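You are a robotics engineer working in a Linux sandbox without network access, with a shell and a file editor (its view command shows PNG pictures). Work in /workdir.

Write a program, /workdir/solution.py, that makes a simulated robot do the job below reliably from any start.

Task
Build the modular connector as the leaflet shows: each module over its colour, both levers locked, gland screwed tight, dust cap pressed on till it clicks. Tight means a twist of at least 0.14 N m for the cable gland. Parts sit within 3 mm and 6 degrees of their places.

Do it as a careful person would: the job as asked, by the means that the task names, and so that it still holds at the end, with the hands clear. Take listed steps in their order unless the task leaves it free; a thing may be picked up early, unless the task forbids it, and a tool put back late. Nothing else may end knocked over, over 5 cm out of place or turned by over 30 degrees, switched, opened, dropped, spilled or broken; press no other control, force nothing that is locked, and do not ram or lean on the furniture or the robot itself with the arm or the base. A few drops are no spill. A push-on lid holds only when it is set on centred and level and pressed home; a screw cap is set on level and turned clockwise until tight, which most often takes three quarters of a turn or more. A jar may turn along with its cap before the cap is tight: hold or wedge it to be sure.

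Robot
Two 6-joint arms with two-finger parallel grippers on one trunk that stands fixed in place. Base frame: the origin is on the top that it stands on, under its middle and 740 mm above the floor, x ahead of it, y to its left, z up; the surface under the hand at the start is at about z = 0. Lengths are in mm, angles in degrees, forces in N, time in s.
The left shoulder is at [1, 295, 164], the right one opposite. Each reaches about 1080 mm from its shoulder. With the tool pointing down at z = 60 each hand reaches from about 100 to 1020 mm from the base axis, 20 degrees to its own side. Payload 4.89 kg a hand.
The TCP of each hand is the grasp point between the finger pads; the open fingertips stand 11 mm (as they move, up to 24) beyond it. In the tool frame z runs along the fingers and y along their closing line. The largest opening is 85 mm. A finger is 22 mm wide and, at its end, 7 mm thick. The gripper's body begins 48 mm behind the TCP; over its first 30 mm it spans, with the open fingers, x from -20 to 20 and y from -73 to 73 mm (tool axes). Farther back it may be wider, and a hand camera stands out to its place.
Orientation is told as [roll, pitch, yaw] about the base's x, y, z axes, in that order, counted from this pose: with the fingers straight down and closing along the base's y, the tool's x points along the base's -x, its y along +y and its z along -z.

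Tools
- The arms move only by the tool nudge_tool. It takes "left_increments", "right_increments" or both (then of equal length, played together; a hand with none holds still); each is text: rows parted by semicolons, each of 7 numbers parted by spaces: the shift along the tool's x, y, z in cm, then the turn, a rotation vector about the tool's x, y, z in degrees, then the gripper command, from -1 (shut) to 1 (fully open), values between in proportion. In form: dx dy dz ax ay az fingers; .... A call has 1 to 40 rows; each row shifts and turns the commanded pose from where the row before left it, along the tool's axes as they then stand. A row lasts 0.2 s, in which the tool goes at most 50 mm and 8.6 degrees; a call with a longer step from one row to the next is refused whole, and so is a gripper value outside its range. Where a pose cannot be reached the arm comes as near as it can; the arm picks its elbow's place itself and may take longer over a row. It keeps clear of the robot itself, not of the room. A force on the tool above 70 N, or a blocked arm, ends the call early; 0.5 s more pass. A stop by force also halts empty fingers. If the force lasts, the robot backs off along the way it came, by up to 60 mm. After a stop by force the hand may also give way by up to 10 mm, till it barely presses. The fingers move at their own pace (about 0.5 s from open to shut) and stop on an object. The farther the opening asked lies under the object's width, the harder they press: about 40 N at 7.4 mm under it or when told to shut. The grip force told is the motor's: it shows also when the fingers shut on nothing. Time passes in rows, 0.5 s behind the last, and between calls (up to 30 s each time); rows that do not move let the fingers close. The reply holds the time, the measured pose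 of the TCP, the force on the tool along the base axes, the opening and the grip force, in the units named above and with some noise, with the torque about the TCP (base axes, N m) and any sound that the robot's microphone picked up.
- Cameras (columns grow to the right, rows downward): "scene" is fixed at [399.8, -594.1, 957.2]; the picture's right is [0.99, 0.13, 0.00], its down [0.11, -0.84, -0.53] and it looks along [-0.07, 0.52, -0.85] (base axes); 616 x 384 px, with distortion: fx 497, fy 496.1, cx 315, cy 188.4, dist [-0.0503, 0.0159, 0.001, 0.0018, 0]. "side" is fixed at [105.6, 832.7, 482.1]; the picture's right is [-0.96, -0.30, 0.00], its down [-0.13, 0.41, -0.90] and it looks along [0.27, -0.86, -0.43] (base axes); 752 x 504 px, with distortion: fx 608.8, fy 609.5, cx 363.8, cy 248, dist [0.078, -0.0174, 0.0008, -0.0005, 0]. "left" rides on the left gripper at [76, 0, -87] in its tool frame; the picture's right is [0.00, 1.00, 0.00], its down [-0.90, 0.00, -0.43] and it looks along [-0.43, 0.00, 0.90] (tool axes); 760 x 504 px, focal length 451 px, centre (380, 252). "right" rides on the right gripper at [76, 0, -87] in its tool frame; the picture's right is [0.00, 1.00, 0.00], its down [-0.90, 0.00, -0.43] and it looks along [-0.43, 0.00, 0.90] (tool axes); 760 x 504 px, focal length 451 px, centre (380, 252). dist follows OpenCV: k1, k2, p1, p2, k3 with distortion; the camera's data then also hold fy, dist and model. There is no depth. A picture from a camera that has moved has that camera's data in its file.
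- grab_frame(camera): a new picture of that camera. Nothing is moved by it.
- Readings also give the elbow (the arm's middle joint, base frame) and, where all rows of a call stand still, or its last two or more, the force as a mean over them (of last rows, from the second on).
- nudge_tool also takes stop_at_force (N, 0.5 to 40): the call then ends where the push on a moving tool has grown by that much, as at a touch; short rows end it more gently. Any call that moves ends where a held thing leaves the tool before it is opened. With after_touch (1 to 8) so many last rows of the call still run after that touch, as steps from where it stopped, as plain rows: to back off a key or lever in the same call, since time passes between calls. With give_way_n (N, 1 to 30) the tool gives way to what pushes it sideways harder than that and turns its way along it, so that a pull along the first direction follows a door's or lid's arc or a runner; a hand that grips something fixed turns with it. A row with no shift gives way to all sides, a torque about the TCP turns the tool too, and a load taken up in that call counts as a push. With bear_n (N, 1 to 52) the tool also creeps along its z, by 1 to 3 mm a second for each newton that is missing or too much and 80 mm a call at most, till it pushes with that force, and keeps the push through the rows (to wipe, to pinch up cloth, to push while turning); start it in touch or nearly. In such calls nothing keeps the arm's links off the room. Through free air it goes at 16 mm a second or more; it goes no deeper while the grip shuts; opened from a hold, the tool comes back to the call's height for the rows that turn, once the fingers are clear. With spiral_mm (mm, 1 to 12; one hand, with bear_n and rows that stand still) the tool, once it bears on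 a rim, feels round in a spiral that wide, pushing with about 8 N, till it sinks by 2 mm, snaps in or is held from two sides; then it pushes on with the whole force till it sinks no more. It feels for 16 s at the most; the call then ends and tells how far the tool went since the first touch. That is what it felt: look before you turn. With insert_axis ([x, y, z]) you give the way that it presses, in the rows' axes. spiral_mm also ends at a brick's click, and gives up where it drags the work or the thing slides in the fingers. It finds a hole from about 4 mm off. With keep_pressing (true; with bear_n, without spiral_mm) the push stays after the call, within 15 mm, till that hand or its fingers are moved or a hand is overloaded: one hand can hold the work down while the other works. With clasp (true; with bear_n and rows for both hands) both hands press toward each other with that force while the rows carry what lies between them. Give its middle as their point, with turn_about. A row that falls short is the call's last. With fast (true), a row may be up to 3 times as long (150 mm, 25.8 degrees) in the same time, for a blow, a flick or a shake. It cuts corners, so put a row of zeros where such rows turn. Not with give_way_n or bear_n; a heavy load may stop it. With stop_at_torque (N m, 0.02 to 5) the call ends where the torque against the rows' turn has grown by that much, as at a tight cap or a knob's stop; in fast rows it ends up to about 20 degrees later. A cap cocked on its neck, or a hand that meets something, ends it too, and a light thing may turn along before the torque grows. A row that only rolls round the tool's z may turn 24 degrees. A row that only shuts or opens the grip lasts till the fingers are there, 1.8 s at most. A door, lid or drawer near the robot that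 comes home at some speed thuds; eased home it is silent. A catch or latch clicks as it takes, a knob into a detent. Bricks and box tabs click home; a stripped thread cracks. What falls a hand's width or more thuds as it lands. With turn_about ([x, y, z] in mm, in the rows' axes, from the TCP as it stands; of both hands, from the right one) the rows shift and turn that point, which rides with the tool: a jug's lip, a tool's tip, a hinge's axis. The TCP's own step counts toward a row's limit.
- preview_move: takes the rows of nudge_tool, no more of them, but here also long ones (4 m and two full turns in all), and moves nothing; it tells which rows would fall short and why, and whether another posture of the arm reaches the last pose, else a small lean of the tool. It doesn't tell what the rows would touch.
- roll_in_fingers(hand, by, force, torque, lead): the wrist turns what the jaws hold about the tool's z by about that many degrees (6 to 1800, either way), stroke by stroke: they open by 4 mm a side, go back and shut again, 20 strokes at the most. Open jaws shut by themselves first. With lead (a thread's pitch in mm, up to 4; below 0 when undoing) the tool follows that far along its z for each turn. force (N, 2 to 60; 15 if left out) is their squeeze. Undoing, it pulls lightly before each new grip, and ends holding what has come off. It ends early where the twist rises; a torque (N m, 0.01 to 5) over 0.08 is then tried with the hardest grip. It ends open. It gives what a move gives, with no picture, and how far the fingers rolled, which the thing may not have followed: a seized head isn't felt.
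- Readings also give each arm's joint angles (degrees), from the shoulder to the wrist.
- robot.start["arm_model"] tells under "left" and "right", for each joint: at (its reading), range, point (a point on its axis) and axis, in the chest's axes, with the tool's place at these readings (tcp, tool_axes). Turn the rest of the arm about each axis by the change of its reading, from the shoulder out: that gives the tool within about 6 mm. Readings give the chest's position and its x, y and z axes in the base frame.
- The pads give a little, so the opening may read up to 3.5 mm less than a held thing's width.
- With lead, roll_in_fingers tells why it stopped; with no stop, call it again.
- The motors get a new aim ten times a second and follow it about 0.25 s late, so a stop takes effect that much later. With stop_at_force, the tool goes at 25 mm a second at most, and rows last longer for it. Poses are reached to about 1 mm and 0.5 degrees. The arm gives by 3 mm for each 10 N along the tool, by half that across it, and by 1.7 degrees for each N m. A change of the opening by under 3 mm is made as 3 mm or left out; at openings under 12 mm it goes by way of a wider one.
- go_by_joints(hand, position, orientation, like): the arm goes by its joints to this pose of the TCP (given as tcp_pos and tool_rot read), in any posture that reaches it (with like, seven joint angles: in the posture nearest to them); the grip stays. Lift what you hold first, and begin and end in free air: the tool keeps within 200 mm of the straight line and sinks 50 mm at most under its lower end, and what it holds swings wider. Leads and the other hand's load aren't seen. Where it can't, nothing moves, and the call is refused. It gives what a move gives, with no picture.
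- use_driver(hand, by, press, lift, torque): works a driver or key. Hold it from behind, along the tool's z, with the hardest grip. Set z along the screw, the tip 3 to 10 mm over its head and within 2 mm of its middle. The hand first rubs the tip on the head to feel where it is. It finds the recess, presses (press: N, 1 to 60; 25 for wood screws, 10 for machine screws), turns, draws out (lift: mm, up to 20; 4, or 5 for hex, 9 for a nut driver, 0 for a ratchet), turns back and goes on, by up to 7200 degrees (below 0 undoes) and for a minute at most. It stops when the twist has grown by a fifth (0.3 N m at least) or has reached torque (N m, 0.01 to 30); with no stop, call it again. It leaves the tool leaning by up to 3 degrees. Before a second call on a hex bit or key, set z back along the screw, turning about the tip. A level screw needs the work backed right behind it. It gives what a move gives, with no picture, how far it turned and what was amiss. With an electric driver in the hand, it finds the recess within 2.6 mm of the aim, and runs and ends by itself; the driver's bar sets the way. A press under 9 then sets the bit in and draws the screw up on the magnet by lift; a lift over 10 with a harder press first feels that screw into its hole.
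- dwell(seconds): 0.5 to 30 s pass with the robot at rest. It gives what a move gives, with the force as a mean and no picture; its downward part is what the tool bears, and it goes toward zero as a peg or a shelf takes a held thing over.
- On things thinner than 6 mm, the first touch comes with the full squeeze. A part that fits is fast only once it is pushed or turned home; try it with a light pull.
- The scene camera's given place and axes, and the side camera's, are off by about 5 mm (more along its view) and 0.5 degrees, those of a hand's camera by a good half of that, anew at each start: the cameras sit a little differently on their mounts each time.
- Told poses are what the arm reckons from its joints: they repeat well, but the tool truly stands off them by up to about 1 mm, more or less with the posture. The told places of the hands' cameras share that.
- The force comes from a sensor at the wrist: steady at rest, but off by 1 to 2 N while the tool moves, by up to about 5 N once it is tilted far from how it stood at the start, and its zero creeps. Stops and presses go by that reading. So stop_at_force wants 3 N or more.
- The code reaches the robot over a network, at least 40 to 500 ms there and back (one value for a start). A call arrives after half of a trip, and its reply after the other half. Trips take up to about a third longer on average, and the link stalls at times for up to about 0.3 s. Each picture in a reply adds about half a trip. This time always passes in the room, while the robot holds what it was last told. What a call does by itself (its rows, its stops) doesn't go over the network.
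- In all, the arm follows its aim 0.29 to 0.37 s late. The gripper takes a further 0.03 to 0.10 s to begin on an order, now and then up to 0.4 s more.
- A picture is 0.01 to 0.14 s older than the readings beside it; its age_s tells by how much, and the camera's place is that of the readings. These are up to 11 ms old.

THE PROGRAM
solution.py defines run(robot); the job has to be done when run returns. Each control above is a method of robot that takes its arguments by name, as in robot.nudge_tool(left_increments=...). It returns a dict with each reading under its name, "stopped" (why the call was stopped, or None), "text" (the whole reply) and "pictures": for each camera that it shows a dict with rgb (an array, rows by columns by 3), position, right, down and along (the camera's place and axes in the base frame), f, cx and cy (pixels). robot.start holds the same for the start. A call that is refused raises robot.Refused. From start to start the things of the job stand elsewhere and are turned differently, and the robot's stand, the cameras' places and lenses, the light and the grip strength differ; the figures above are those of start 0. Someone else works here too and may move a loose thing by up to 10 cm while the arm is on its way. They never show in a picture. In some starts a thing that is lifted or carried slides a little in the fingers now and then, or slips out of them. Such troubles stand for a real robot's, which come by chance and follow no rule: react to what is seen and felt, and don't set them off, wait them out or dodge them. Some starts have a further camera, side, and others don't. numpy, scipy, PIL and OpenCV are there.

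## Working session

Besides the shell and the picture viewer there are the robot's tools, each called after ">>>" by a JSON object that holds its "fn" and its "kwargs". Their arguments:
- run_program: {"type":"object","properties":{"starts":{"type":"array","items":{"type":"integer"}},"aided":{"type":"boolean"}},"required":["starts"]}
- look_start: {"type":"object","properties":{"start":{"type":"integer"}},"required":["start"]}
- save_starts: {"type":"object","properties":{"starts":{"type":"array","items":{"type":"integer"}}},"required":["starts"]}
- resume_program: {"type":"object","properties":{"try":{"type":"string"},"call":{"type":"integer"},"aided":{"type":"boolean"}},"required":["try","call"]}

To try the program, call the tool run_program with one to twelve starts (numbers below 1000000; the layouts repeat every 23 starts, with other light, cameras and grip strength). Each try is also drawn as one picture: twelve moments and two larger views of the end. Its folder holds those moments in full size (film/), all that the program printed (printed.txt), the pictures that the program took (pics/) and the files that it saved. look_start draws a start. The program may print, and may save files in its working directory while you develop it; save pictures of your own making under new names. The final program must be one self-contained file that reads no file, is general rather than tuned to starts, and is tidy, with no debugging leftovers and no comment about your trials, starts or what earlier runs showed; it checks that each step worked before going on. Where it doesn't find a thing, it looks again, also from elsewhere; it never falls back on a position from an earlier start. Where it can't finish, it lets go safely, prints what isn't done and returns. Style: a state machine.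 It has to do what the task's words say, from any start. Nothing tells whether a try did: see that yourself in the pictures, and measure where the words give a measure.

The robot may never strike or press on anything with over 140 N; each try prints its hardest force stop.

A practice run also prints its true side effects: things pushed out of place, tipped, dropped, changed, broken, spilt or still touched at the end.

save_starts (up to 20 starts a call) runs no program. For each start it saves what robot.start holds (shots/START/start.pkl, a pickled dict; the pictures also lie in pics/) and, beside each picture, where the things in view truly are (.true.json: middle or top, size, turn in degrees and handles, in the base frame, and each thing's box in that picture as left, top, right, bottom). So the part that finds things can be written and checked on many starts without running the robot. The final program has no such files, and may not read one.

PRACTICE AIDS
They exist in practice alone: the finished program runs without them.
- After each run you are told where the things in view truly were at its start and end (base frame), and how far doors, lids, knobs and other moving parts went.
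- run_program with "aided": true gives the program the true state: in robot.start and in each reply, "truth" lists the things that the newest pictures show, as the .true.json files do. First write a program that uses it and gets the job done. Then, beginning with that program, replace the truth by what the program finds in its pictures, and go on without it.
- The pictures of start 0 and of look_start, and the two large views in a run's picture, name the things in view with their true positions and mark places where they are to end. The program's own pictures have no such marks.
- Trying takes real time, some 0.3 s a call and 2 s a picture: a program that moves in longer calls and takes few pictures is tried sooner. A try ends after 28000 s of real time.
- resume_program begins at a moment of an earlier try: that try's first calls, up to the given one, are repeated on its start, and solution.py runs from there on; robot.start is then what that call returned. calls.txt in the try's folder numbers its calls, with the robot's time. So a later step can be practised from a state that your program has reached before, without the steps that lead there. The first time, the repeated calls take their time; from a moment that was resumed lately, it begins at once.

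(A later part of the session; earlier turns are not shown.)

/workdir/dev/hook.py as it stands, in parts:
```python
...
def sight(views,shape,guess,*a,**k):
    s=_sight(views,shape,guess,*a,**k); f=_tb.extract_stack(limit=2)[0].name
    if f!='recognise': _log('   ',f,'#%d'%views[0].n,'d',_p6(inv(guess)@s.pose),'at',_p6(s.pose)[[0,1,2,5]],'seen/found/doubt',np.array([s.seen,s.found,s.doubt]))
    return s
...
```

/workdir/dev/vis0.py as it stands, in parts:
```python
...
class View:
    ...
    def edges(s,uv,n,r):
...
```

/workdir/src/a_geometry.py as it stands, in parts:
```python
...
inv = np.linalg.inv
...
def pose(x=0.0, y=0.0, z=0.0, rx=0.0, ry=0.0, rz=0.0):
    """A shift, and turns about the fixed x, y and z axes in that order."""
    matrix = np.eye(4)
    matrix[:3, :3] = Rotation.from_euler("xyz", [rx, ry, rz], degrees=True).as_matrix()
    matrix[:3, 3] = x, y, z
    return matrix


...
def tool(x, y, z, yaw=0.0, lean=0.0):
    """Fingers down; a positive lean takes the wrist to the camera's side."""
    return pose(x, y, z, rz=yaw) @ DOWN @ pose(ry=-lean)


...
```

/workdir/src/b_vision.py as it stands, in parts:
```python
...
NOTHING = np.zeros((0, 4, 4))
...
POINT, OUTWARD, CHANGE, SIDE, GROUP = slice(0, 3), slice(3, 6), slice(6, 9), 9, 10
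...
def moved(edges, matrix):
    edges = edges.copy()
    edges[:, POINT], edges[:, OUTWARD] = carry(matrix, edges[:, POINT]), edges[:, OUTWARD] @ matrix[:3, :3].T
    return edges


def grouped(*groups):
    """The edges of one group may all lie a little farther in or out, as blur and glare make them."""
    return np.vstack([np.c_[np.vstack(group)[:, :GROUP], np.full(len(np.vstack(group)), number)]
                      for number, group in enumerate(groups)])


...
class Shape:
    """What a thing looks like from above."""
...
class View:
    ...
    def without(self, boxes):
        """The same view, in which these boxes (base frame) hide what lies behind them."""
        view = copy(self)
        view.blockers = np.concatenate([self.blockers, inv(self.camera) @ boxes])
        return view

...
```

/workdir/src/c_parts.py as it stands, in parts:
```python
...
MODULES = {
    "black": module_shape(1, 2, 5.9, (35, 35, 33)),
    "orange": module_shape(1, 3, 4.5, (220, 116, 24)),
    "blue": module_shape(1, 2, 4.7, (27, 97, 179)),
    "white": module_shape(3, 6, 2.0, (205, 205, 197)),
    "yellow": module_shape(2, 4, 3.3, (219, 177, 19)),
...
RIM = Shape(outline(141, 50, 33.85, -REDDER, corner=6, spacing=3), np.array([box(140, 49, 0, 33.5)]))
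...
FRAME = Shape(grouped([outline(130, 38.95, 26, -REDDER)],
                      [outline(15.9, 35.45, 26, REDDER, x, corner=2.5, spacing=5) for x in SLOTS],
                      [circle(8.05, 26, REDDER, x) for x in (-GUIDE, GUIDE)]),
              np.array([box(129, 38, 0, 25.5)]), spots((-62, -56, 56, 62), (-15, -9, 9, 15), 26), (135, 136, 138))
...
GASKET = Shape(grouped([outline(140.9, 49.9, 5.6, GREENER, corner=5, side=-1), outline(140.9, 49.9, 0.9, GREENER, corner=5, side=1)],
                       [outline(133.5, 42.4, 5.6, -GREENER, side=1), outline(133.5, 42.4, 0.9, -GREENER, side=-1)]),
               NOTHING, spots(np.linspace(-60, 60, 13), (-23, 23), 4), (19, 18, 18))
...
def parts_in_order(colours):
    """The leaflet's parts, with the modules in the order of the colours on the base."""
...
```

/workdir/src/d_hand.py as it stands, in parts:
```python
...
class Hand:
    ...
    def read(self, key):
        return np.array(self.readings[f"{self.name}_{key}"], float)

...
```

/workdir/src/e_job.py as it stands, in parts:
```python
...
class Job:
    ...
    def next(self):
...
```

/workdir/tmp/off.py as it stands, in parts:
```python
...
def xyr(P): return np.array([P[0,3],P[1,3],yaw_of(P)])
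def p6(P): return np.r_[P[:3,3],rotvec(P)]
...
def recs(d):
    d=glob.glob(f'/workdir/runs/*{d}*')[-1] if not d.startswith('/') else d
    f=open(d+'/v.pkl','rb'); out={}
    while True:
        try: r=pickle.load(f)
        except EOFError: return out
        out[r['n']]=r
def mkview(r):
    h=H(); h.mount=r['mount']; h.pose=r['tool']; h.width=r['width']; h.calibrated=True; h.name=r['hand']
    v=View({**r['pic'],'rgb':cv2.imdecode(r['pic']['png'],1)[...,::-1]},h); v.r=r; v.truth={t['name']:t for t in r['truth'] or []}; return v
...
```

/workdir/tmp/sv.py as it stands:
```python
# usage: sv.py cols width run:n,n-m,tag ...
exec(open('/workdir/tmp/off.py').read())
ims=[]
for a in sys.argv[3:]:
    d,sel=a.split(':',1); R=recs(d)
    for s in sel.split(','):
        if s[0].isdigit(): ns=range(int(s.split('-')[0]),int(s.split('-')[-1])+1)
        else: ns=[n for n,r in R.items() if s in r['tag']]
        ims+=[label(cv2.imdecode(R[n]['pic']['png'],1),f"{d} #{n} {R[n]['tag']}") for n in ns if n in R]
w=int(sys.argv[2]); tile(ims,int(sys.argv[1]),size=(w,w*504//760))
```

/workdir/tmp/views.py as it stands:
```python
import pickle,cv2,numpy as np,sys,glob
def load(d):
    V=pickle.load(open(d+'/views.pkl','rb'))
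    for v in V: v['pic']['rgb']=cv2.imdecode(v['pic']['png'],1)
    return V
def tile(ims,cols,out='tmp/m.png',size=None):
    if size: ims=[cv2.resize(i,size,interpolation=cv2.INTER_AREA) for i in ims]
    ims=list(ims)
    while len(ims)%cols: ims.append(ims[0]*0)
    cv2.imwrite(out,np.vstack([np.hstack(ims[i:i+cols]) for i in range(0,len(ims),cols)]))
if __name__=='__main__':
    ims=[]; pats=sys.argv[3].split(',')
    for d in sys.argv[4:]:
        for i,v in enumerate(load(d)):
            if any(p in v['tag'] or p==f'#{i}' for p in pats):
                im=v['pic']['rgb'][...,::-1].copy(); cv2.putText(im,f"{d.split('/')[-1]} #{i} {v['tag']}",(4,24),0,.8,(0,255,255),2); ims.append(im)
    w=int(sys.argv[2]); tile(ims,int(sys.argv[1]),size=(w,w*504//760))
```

```bash
cd /workdir && cat > tmp/lg.py <<'E'
# usage: lg.py run from_pattern to_pattern [a|v]   compact log view
import sys,re,glob
d=glob.glob(f'/workdir/runs/*{sys.argv[1]}*')[-1]; L=open(d+'/log.txt').read().splitlines()
mode=sys.argv[4] if len(sys.argv)>4 else ''
a=next(i for i,l in enumerate(L) if re.search(sys.argv[2],l)); b=next((i for i,l in enumerate(L) if i>a and re.search(sys.argv[3],l)),len(L))
for i in range(a,b):
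    l=L[i]; mv=l.startswith('     .')
    if mv and mode!='a' and not(('STOP' in l or 'EXTRA' in l or '{' in l or '{' in L[min(i+1,len(L)-1)]) and mode!='v'): continue
    if mode!='a' and (l.startswith('STATE') and not re.search('locate|recover|fetch|lever|tighten|press|inspect',l) or l.startswith('   pic') and ('truth' not in l or mode!='t')): continue
    l=l.replace('seen/found/doubt','').replace("'stop_at_force'",'f').replace('stopped in row','row'); l=re.sub(r'\((right|left) hand\).*?(EXTRA|$)',r'\2',l)
    l=re.sub(r'(?<=[\[ ])-?0\. ',' 0 ',l); l=re.sub(r'\.0\b','',l); print(re.sub(r' +',' ',l).replace('[ ','[').replace(' ]',']')[:220])
E
python3 tmp/lg.py 025_start29 'locate:guide pin' END | grep -v 'f: 8' | head -150
```

```text
STATE locate:guide pin call 75 t 109.1
 sight_part #19 d [-0.18 -0.01 0 0 0 0.01] at [374.73 -60.17 6. -89.77] [1. 1. 0.09]
 sight_part #20 d [-0.56 0.11 0 0 0 -0.05] at [374.84 -59.6 6. -89.82] [1. 0.77 0.07]
 . 82 116.3 r [374.4,-59.5,79.3] [0,0.3,90.1] [0.5,-0.7,0.7] T 0 w 27.8 0.1
 sight_held #21 d [-1.4 -0.38 0.01 0 0 0] at [374.12 -58.21 6.01 -89.82] [0.71 0.8 0.39]
 sight_held #22 d [-0.52 0.25 -0.03 0 0 0] at [219.11 -8.27 92.48 -80.52] [0.79 0.77 0.39]
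 sight_base #22 d [0.08 0.39 0 0 0 0.02] at [234.95 -98.83 0 -80.43] [0.45 0.98 0.11]
 . 95 133.6 r [224.8,-40,101.3] [-0.3,0.3,99.5] [-0.5,-0.6,0.1] T 0 w 10.7 22.2
 . 96 136.9 r [225.1,-40.3,74.9] [-0.3,0.2,99.5] [0.1,-0.4,1.4] T -0.01 w 10.7 22 {f: 5} STOP row 11 
 sight_base #23 d [0.38 0.02 0 0 0 0.07] at [235.03 -99.2 0 -80.36] [0.5 0.98 0.07]
 verify #23 d [-0.93 0.15 0 0 0 -0.16] at [235.03 -98.26 0 -80.52] [0.79 0.74 7.19]
STATE locate:guide bush call 100 t 141.7
 sight_part #24 d [-0.44 -0.34 0 0 0 -0.04] at [374.56 -99.91 6. -89.82] [1. 1. 0.09]
 sight_part #25 d [0.28 -0.17 0 0 0 0.08] at [374.39 -100.19 6. -89.74] [1. 1. 0.07]
 . 107 149.2 r [374.7,-100.1,79.2] [-0.1,0.3,90.1] [0.1,-0.6,1.1] T 0 w 27.8 0.1
 sight_held #26 d [-0.61 -0.04 0.01 0 0 0] at [374.89 -99.57 6.01 -89.74] [1. 1. 0.41]
 sight_held #27 d [-0.01 0.01 0.01 0 0 0] at [239.98 -127.21 92.23 -80.44] [1. 1. 0.41]
 sight_base #27 d [-0.09 -0.63 0 0 0 0.02] at [234.4 -99.22 0 -80.34] [0.49 0.94 0.13]
 . 119 165.4 r [244,-157.4,102.3] [-0.2,0.3,99.5] [-0.1,-0.5,0.5] T 0 w 10.7 21.7
 . 120 168.6 r [243.8,-157.5,74.9] [-0.2,0.3,99.5] [0.1,-0.2,0.9] T 0.01 w 10.7 22.6 {f: 5} STOP row 11 
 sight_base #28 d [-0.08 0.02 0 0 0 -0.17] at [234.41 -99.13 0 -80.52] [0.86 0.96 0.06]
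 verify #28 d [-0.17 -0.16 0 0 0 -0.16] at [234.22 -98.99 0 -80.68] [1. 1. 7.19]
STATE locate:black module call 124 t 173.3
 calibrate 6 [-0.22 -0.17 3.21 0.1 0.29 0.09] [0.84 0.83]
STATE fetch:black module call 152 t 212.5
 sight_part #35 d [-0.95 -0.37 0 0 0 -0.75] at [316.67 -167.09 0 -115.36] [1. 1. 0.11]
 sight_part #36 d [0.09 -0.17 0 0 0 -0.07] at [316.48 -167.1 0 -115.43] [1. 0.84 0.09]
 . 162 226.5 l [314.9,-170.6,79.8] [-0.1,0,-25.6] [0.2,0.1,0.1] T 0.01 w 30 0.1
 . 168 235.8 l [440.5,0.2,62.9] [0,0,9.4] [0.4,0.2,0.2] T 0.02 w 16.6 22.4
 . 169 238.2 l [440.7,0,47.9] [0,0,9.4] [0.1,0.4,0.3] T 0.02 w 16.6 22.2 {f: 5} STOP row 7 
STATE locate:black module call 171 t 241.2
 sight_part #37 d [-1.44 0.76 0 0 0 0.32] at [440.52 1.54 0 -80.43] [1. 1. 0.13]
 sight_part #38 d [-0.64 -0.24 0 0 0 -0.13] at [440.18 2.14 0 -80.57] [1. 0.9 0.08]
 . 179 250.5 l [441.1,-1.9,78.3] [0.1,-0.1,-80.6] [0.5,0.2,-0.1] T 0.01 w 51.4 0
 sight_held #39 d [1.66 -0.06 -2.78 -0.01 1. -0.03] at [440.49 0.51 -2.78 -80.63] [1. 0.91 0.6]
 sight_held #40 d [-2.28 0.02 0.75 -0.02 3.61 -0.13] at [232.94 -84.75 87.6 -80.76] [1. 0.76 0.58]
 sight_base #40 d [0.16 0.04 0 0 0 0.02] at [235.17 -99.14 0 -80.73] [0.44 0.82 0.09]
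 . 193 270.2 l [229.2,-60.1,124.7] [-0.1,-0.1,-80.4] [0.6,0,-0.2] T -0.01 w 38.1 21.6
 . 194 274.8 l [229.1,-60,76.6] [0,-0.1,-80.4] [0.5,0.4,0.7] T 0.02 w 38.1 21.3 {f: 5} STOP row 18 
 sight_base #41 d [0.07 -0.04 0 0 0 -0.02] at [235.14 -99.22 0 -80.75] [0.72 0.94 0.06]
 verify #41 d [0.3 0.47 0 0 0 0.14] at [235.65 -99.45 0 -80.61] [1. 0.84 0.37]
STATE locate:orange module call 198 t 279.6
 sight_part #42 d [-0.4 1.32 0 0 0 -0.25] at [317.21 -220.49 0 -96.51] [1. 1. 0.11]
 sight_part #43 d [0.26 0.12 0 0 0 0.18] at [317.3 -220.77 0 -96.33] [1. 0.86 0.08]
 . 206 288 l [316.4,-224.6,78.5] [0.1,0,-96.8] [0.5,-0.3,0] T 0.01 w 52.2 0
 sight_held #44 d [3.02 -0.07 -2.86 -0.06 -1.34 -0.05] at [316.67 -223.73 -2.86 -96.35] [1. 0.96 0.63]
 sight_held #45 d [-0.75 -0.02 -0.08 -0.03 1.21 0] at [237.06 -104.94 87.33 -81.15] [1. 0.95 0.61]
 sight_base #45 d [0.16 0.09 0 0 0 0.1] at [235.26 -99.37 0 -80.65] [0.39 0.92 0.08]
 . 218 303.9 l [231.8,-77.8,124.3] [0.1,0.1,-80.7] [0.9,0.3,-0.3] T -0.02 w 38.1 21.8
 . 219 308.6 l [231.9,-77.9,76.3] [0.2,0.1,-80.7] [0.6,0.7,0.4] T 0 w 38.1 21.4 {f: 5} STOP row 18 
 sight_base #46 d [0.13 0.05 0 0 0 -0.07] at [235.32 -99.49 0 -80.73] [0.6 0.87 0.06]
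 verify #46 d [0.35 0.01 0 0 0 -0.08] at [235.39 -99.83 0 -80.81] [1. 0.88 0.19]
STATE locate:blue module call 223 t 313.3
 sight_part #47 d [0.2 0.63 0 0 0 -0.29] at [358.09 -356.78 0 -121.03] [1. 0.9 0.11]
 sight_part #48 d [-0.44 -0.03 0 0 0 0.16] at [358.29 -356.38 0 -120.87] [1. 0.85 0.09]
 . 231 322.4 l [356.1,-359.7,78.3] [-0.2,0,-120.9] [0.6,0,0.2] T 0 w 52.2 0.1
 sight_held #49 d [2.77 -0.08 -3.3 -0.06 -0.41 -0.01] at [356.57 -358.58 -3.3 -120.91] [1. 0.96 0.62]
 sight_held #50 d [-0.04 -0.05 -0.06 -0.05 0.08 -0.08] at [238.03 -123.49 85.93 -80.58] [1. 1. 0.6]
 sight_base #50 d [-0.46 -0.16 0 0 0 0.1] at [235.09 -99.06 0 -80.62] [0.35 0.76 0.08]
 . 244 340.6 l [234.5,-94.9,124.2] [-0.2,0.2,-80.3] [1.2,0.1,-0.3] T 0.01 w 38.1 22
 . 245 345.2 l [234.7,-94.4,76.9] [-0.2,0.2,-80.3] [0.6,0.4,0.4] T 0.02 w 38.1 21.8 {f: 5} STOP row 18 
 sight_base #51 d [0.18 0.1 0 0 0 -0.09] at [235.22 -99.22 0 -80.71] [0.47 0.96 0.07]
 verify #51 d [-0.11 0.18 0 0 0 0.9] at [235.38 -99.08 0 -79.81] [1. 0.59 0.15]
STATE locate:white module call 249 t 349.9
 sight_part #52 d [0.47 0.88 0 0 0 -0.26] at [338.95 -299.18 0 -60.07] [1. 0.87 0.09]
 sight_part #53 d [0.18 0.24 0 0 0 0.1] at [339.25 -299.22 0 -59.97] [1. 0.77 0.07]
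 . 257 358.4 l [341.1,-302.4,78.4] [-0.1,-0.2,-60] [0.6,0.1,-0.1] T 0 w 52.2 0
 sight_held #54 d [2.86 -0.04 -3.39 0.01 -0.82 0.02] at [340.7 -301.68 -3.39 -59.98] [1. 1. 0.53]
 sight_held #55 d [-0.18 0.06 -0.02 0.13 0.32 0.01] at [242.25 -140.4 87.6 -80.26] [1. 0.97 0.52]
 sight_base #55 d [0.32 0.06 0 0 0 0.13] at [235.33 -99.53 0 -80.59] [0.33 0.91 0.13]
 . 267 372.2 l [237.2,-112.3,123.9] [0,0,-80.4] [1,0.3,-0.2] T 0 w 38.1 21.1
 . 268 376.7 l [237,-112.1,76.4] [0,0,-80.4] [0.8,0,0.4] T 0.02 w 38.1 21.8 {f: 5} STOP row 18 
 sight_base #56 d [-0.33 0 0 0 0 -0.04] at [235.27 -99.21 0 -80.63] [0.3 0.67 0.11]
 verify #56 d [0.23 -0.38 0 0 0 0.17] at [234.94 -99.5 0 -80.46] [1. 0.78 0.09]
STATE locate:yellow module call 272 t 381.4
 sight_part #57 d [0.77 0.82 0 0 0 -0.27] at [446.28 -242.9 0 -67.7] [1. 0.87 0.11]
 sight_part #58 d [-0.17 -0.02 0 0 0 0.09] at [446.2 -242.74 0 -67.62] [1. 0.82 0.08]
 . 279 389.1 l [447.6,-246.5,78.9] [0.2,-0.2,-67.9] [1.3,0.4,-0.2] T 0.02 w 52.2 0
 sight_held #59 d [3.38 0 -1.62 -0.09 -2.9 -0.24] at [447.79 -245.75 -1.61 -68.14] [1. 0.77 0.63]
 sight_held #60 d [-0.64 -0.12 -1.41 -0.29 2.51 -0.03] at [244.2 -157.08 86.64 -80.67] [1. 0.63 0.61]
 sight_base #60 d [-0.12 -0.33 0 0 0 0.01] at [234.93 -99.14 0 -80.62] [0.3 0.8 0.16]
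 . 293 407.9 l [239.8,-128.8,124.4] [0.1,-0.3,-80.4] [1,0,-0.6] T 0 w 38.1 21.8
 . 294 411.2 l [240,-129.3,95.3] [0.1,-0.3,-80.4] [0.4,0.2,-0.5] T 0 w 38.1 22.5 {f: 5} STOP row 12 
 sight_held #61 d [-0.39 -0.12 -1.44 -0.42 2.12 -0.16] at [244.38 -157.75 86.63 -81.31] [1. 0.75 0.65]
 sight_base #61 d [0.59 0.14 0 0 0 0.02] at [235.17 -99.7 0 -80.6] [0.3 0.71 0.17]
 . 303 421.6 l [239.6,-129.6,124.9] [0.3,-0.4,-80.5] [0.5,0.1,0] T 0 w 38.1 21.6
 . 304 426.2 l [240,-130.4,76.6] [0.3,-0.4,-80.5] [0.6,0.2,0.3] T 0.01 w 38.1 21.7 {f: 5} STOP row 18 
 sight_base #62 d [0.65 0.14 0 0 0 -0.08] at [235.42 -100.32 0 -80.68] [0.18 0.82 0.37]
 verify #62 d [0.33 -0.6 0 0 0 0.32] at [234.88 -100.74 0 -80.36] [1. 0.83 0.18]
STATE locate:green module call 308 t 431.4
 sight_part #63 d [-0.9 0.71 0 0 0 -0.11] at [393.15 -162.23 0 -89.65] [1. 1. 0.11]
 sight_part #64 d [0.45 -0.14 0 0 0 0.06] at [393.01 -162.68 0 -89.59] [1. 1. 0.07]
 . 315 438.7 l [393.5,-166.6,77.7] [-0.1,-0.2,-89.1] [0.3,0.4,0.1] T 0.01 w 52.2 0.1
 sight_held #65 d [1.25 -0.05 -2.35 0.07 0.16 -0.34] at [393.28 -163.93 -2.35 -89.44] [1. 1. 0.65]
 sight_held #66 d [0.26 -0.03 -0.3 -0.09 -0.04 -0.05] at [247.27 -173.62 88.04 -81.5] [1. 1. 0.65]
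 sight_base #66 d [-0.26 -0.35 0 0 0 0.16] at [235.04 -100.11 0 -80.53] [0.17 0.8 0.36]
 . 325 452.7 l [242.9,-147.2,124.5] [-0.1,0,-80.2] [0.6,0.3,0.1] T 0.01 w 38.1 22.2
 . 326 457.1 l [243.1,-146.7,81.1] [-0.1,0,-80.2] [0.2,0.1,0.6] T 0.02 w 38.1 21.8 {f: 5} STOP row 18 
 sight_held #67 d [3.12 -0.06 -3.48 -0.16 -3.51 0.25] at [247.27 -177.14 84.26 -80.9] [1. 0.34 1.52]
 sight_base #67 d [-0.73 0.51 0 0 0 0.11] at [235.42 -99.31 0 -80.42] [0.18 0.88 0.33]
 . 334 466.3 l [243.5,-145.6,125.2] [-0.3,-0.2,-80.4] [0.5,0,0] T 0.01 w 38.1 21.1
 . 335 470.6 l [242.7,-145.6,81] [-0.3,-0.2,-80.4] [0.1,-0.1,0.6] T 0.01 w 38.1 21.8 {f: 5} STOP row 17 
 sight_held #68 d [2.46 -0.07 -3.71 -0.17 -2.4 0.26] at [248.07 -175.14 83.54 -80.47] [1. 0.36 1.01]
 sight_base #68 d [0.06 -0.65 0 0 0 0.05] at [234.78 -99.48 0 -80.37] [0.17 0.77 0.35]
 . 346 483.8 l [242.8,-146,125.4] [-0.3,-0.2,-80.3] [0.8,0.6,-0.4] T 0 w 38.1 22.5
 . 347 488.3 l [243.1,-146,81.1] [-0.3,-0.2,-80.3] [0,-0.3,0.5] T 0.02 w 38.1 21.9 {f: 5} STOP row 18 
 sight_held #69 d [3.65 -0.05 -3.45 -0.12 -4.26 0.23] at [247.33 -177.44 84.29 -80.43] [1. 0.4 1.44]
 sight_base #69 d [-0.12 -0.09 0 0 0 -0.02] at [234.68 -99.37 0 -80.4] [0.18 0.93 0.32]
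 . 356 498.9 l [242.8,-145.5,125] [-0.2,-0.3,-80.4] [0.4,0.1,-0.6] T 0.02 w 38.1 21.8
 . 357 503.2 l [243,-146.4,80.8] [-0.1,-0.3,-80.4] [0.7,0.1,0.1] T 0.02 w 38.1 21.6 {f: 5} STOP row 17 
SETBACK insert:green module Setback('it does not go in')
STATE recover:green module call 358 t 504.8
```

```bash
cd /workdir && python3 tmp/sv.py 3 660 025_start29:44-46,59-62,65-67 025_start24:gasket >/dev/null; python3 tmp/sv.py 3 660 025_start29:45,46,60,62,65,66,67 025_start24:grasp:gasket,aim:gasket,verify:green; python3 tmp/lg.py 025_start24 'locate:gasket' END t
```

```text
STATE locate:gasket call 301 t 350.1
 pic 65 call 309 truth [333, 107, 11] 0 tilt 0 in tool [0.1 1. 140.8]
 sight_part #65 d [0.61 0.56 0 0 0 -0.04] at [333.97 107.16 8. 0.21] [1. 1. 0.09]
 pic 66 call 311 truth [333, 107, 11] 0 tilt 0 in tool [-1.5 0 55.8]
 sight_part #66 d [-0.44 -0.75 0 0 0 -0.05] at [333.53 106.41 8. 0.17] [1. 1. 0.06]
 . 313 368.8 r [333.5,106,58.4] [-0.2,0.4,-179.7] [0.2,0.2,-1.5] T 0 w 62 0.2
 . 314 370.9 r [333.7,106.1,26.5] [-0.3,0.4,-179.8] [-0.1,-0.3,0.4] T 0 w 62 0.1 {f: 8}
 pic 67 call 316 truth [333, 106, 11] 0 tilt 0 in tool [-0.8 0.2 15.6]
 sight_held #67 d [-0.15 0.07 0.28 0.05 -0.72 -0.23] at [333.38 106.25 8.28 -0.03] [0.66 0.11 0.58]
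 pic 68 call 320 truth [336, -51, 138] -75 tilt 1 in tool [-0.1 0.9 15.3]
 sight_held #68 d [0.12 0.55 0.48 0.29 -0.22 -0.65] at [337.44 -50.45 135.46 -75.88] [0.65 0.16 0.32]
 sight_base #68 d [-0.56 2.21 0 0 0 -0.36] at [256.28 -71.12 0 -75.64] [0.22 0.46 0.26]
SETBACK aim:gasket Setback('the base is not where it was')
STATE recover:gasket call 320 t 377.4
 pic 69 call 321 truth [336, -51, 138] -75 tilt 1 in tool [-0.1 0.9 15.3]
```

View /workdir/tmp/m.png

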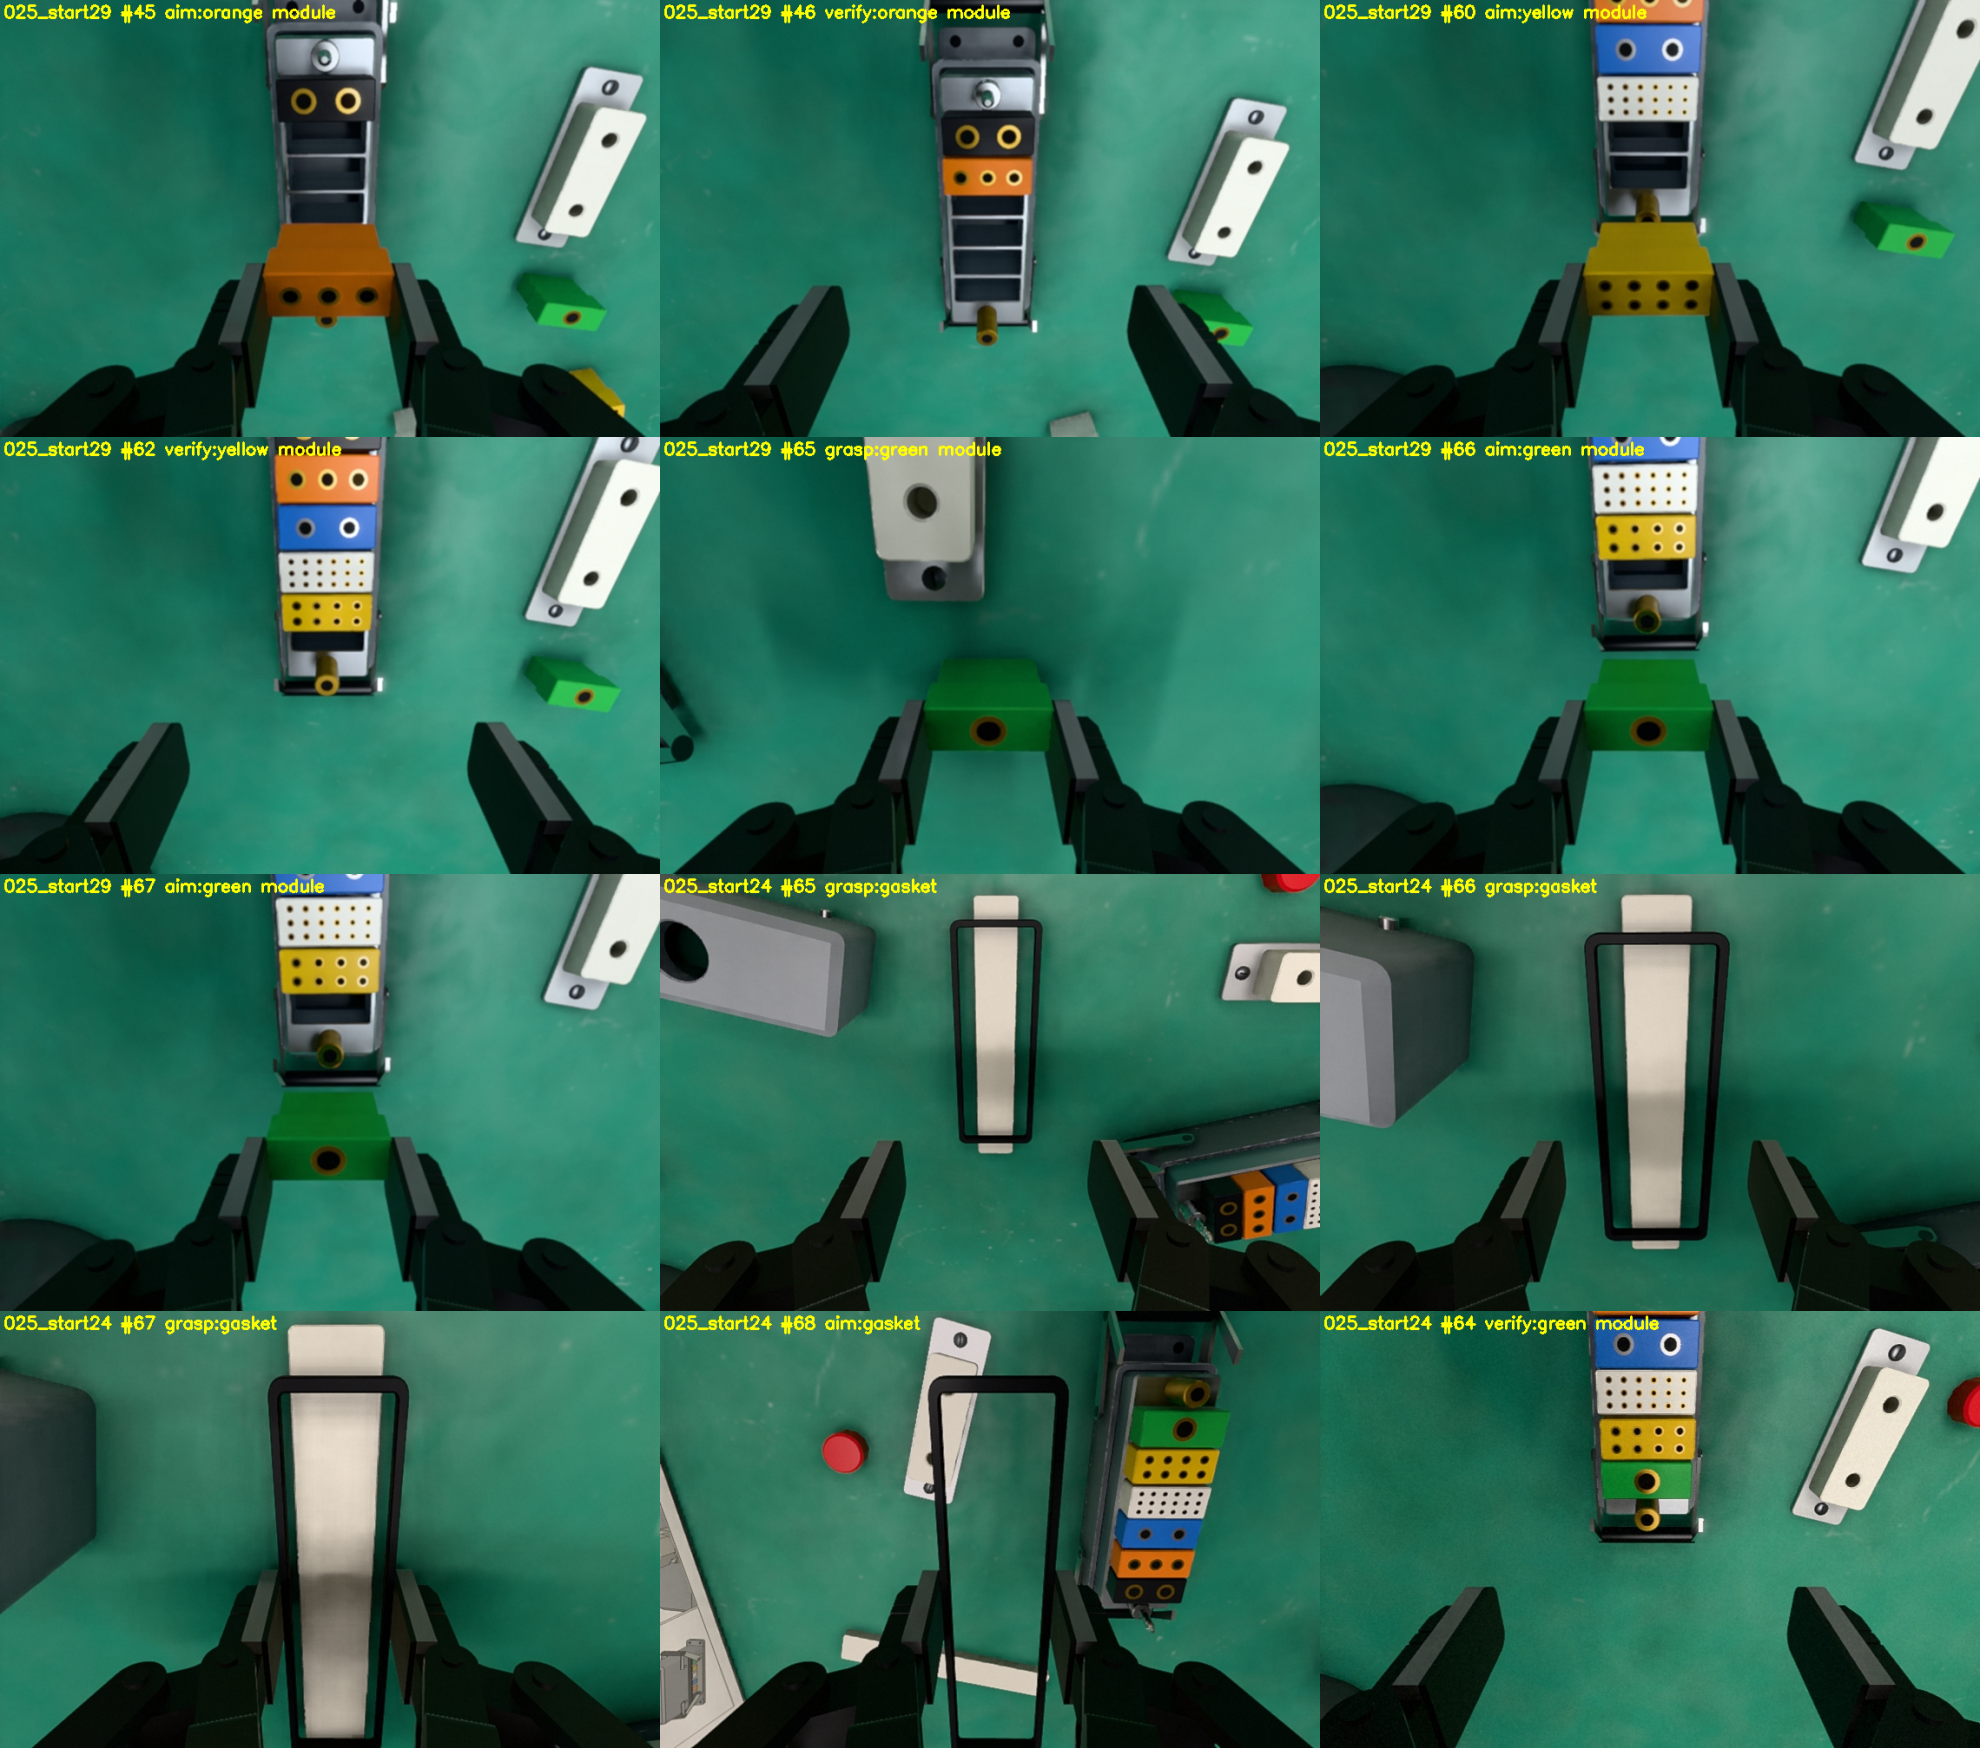

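```bash
cd /workdir && cat > tmp/t7.py <<'E'
exec(open('/workdir/tmp/off.py').read())
R=recs('025_start24')
for n in(67,68):
  v=mkview(R[n]); P=v.tool@R[68]['hold']; out=[]
  for sx in(1,1.01,1.02,1.03,1.05):
    for sy in(.68,.69,.7,.71,.72):
        sh=Shape(moved(GASKET.edges,np.diag([sx,sy,1,1])),NOTHING); s=sight([v],sh,P,(2,1,2,1,2,1),(6,4,2)); out.append((round(s.found,2),sx,sy,p6(inv(P)@s.pose)))
  print(v.r['width'],*sorted(out,key=lambda a:-a[0])[:4],sep='\n')
# assembly with contacts
parts=parts_in_order(list(MODULES))
for d in('025_start24','025_start29'):
  R=recs(d)
  for n,r in R.items():
    if r['seated']>=3 and r['tag'][:3] in('aim','ver'):
        v=mkview(r); k=r['seated']+(r['tag'][0]=='v'); se=parts[:k]
        sol=np.concatenate([RIM.solids]+[p.seat@p.shape.solids for p in se])
        ms=[moved(p.shape.edges[p.shape.edges[:,GROUP]==1],p.seat) for p in se if p.shape in MODULES.values()]
        F=moved(FRAME.edges,se[0].seat); sh=Shape(grouped(*[[F[F[:,GROUP]==g]] for g in range(3)],*[[m] for m in ms]),sol)
        if r['tag'][0]=='a' and parts[k].shape is not GASKET: v=v.without(v.tool@r['hold']@parts[k].shape.solids)
        s=sight([v],sh,r['base'],(10,10,0,0,0,1)); print(n,r['tag'][:10],xyr(s.pose),xyr(s.pose@parts[k].seat),np.array([s.seen,s.found,s.doubt]))
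E
python3 tmp/t7.py
```

```text
35.2
(np.float64(0.96), 1.01, 0.71, array([-1.13, -0.49, -1.18,  0.03, -0.55, -0.13]))
(np.float64(0.95), 1, 0.7, array([-0.47, -0.49, -0.22,  0.02, -0.58, -0.13]))
(np.float64(0.95), 1, 0.71, array([-0.18, -0.49, -0.08,  0.08, -0.35, -0.13]))
(np.float64(0.95), 1.01, 0.72, array([-0.84, -0.49, -1.05,  0.09, -0.32, -0.13]))
35.2
(np.float64(0.99), 1, 0.71, array([-0.23, -0.48, -0.16,  0.12, -0.27, -0.13]))
(np.float64(0.99), 1.01, 0.71, array([-1.17, -0.48, -1.24,  0.07, -0.48, -0.12]))
(np.float64(0.98), 1, 0.72, array([ 0.03, -0.48, -0.1 ,  0.17, -0.01, -0.13]))
(np.float64(0.98), 1.01, 0.72, array([-0.89, -0.48, -1.13,  0.11, -0.24, -0.13]))
38 aim:black  [254.4  -72.15 -75.44] [243.47 -30.05 -75.44] [0.45 0.75 0.08]
39 verify:bla [254.42 -72.22 -75.4 ] [247.84 -46.96 -75.4 ] [0.75 0.82 0.06]
43 aim:orange [254.35 -72.29 -75.38] [247.76 -47.03 -75.38] [0.44 0.69 0.09]
44 verify:ora [254.35 -72.25 -75.39] [252.15 -63.84 -75.39] [0.67 0.89 0.05]
48 aim:blue m [254.18 -72.39 -75.4 ] [251.99 -63.97 -75.4 ] [0.45 0.63 0.06]
49 verify:blu [254.27 -72.25 -75.39] [256.46 -80.66 -75.39] [0.6  0.82 0.05]
53 aim:white  [254.32 -72.2  -75.34] [256.52 -80.62 -75.34] [0.42 0.67 0.06]
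54 verify:whi [254.32 -72.06 -75.42] [260.89 -97.32 -75.42] [0.56 0.64 0.05]
58 aim:yellow [254.02 -72.08 -75.42] [260.59 -97.34 -75.42] [0.46 0.59 0.07]
59 verify:yel [254.3  -72.19 -75.27] [ 265.36 -114.26  -75.27] [0.47 0.6  0.06]
63 aim:green  [254.18 -72.14 -75.33] [ 265.2  -114.22  -75.33] [0.37 0.67 0.09]
64 verify:gre [254.4  -72.13 -75.54] [254.4  -72.13 -75.54] [0.41 0.54 0.07]
68 aim:gasket [255.08 -72.02 -75.59] [255.08 -72.02 -75.59] [0.58 0.56 0.07]
40 aim:black  [235.16 -99.14 -80.74] [228.16 -56.21 -80.74] [0.44 0.82 0.1 ]
41 verify:bla [235.16 -99.24 -80.79] [230.98 -73.48 -80.79] [0.75 0.92 0.06]
45 aim:orange [235.26 -99.39 -80.72] [231.06 -73.63 -80.72] [0.45 0.83 0.08]
46 verify:ora [235.36 -99.53 -80.76] [233.96 -90.94 -80.76] [0.67 0.87 0.05]
50 aim:blue m [235.13 -99.13 -80.68] [233.72 -90.54 -80.68] [0.46 0.7  0.06]
51 verify:blu [235.26 -99.27 -80.74] [ 236.66 -107.86  -80.74] [0.6  0.82 0.05]
55 aim:white  [235.4  -99.52 -80.7 ] [ 236.8 -108.1  -80.7] [0.43 0.89 0.06]
56 verify:whi [235.3  -99.37 -80.67] [ 239.53 -125.13  -80.67] [0.56 0.75 0.05]
60 aim:yellow [234.76 -99.27 -80.36] [ 239.13 -125.    -80.36] [0.44 0.72 0.07]
61 aim:yellow [235.04 -99.78 -80.4 ] [ 239.39 -125.52  -80.4 ] [0.44 0.68 0.07]
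62 verify:yel [ 235.07 -100.55  -80.35] [ 242.36 -143.44  -80.35] [0.47 0.63 0.06]
66 aim:green  [ 234.65 -100.27  -80.08] [ 242.14 -143.12  -80.08] [0.37 0.67 0.09]
67 aim:green  [235.12 -99.51 -80.09] [ 242.61 -142.36  -80.09] [0.35 0.72 0.09]
68 aim:green  [234.58 -99.54 -80.16] [ 242.02 -142.4   -80.16] [0.37 0.67 0.09]
69 aim:green  [234.44 -99.52 -80.11] [ 241.91 -142.38  -80.11] [0.35 0.65 0.09]
```

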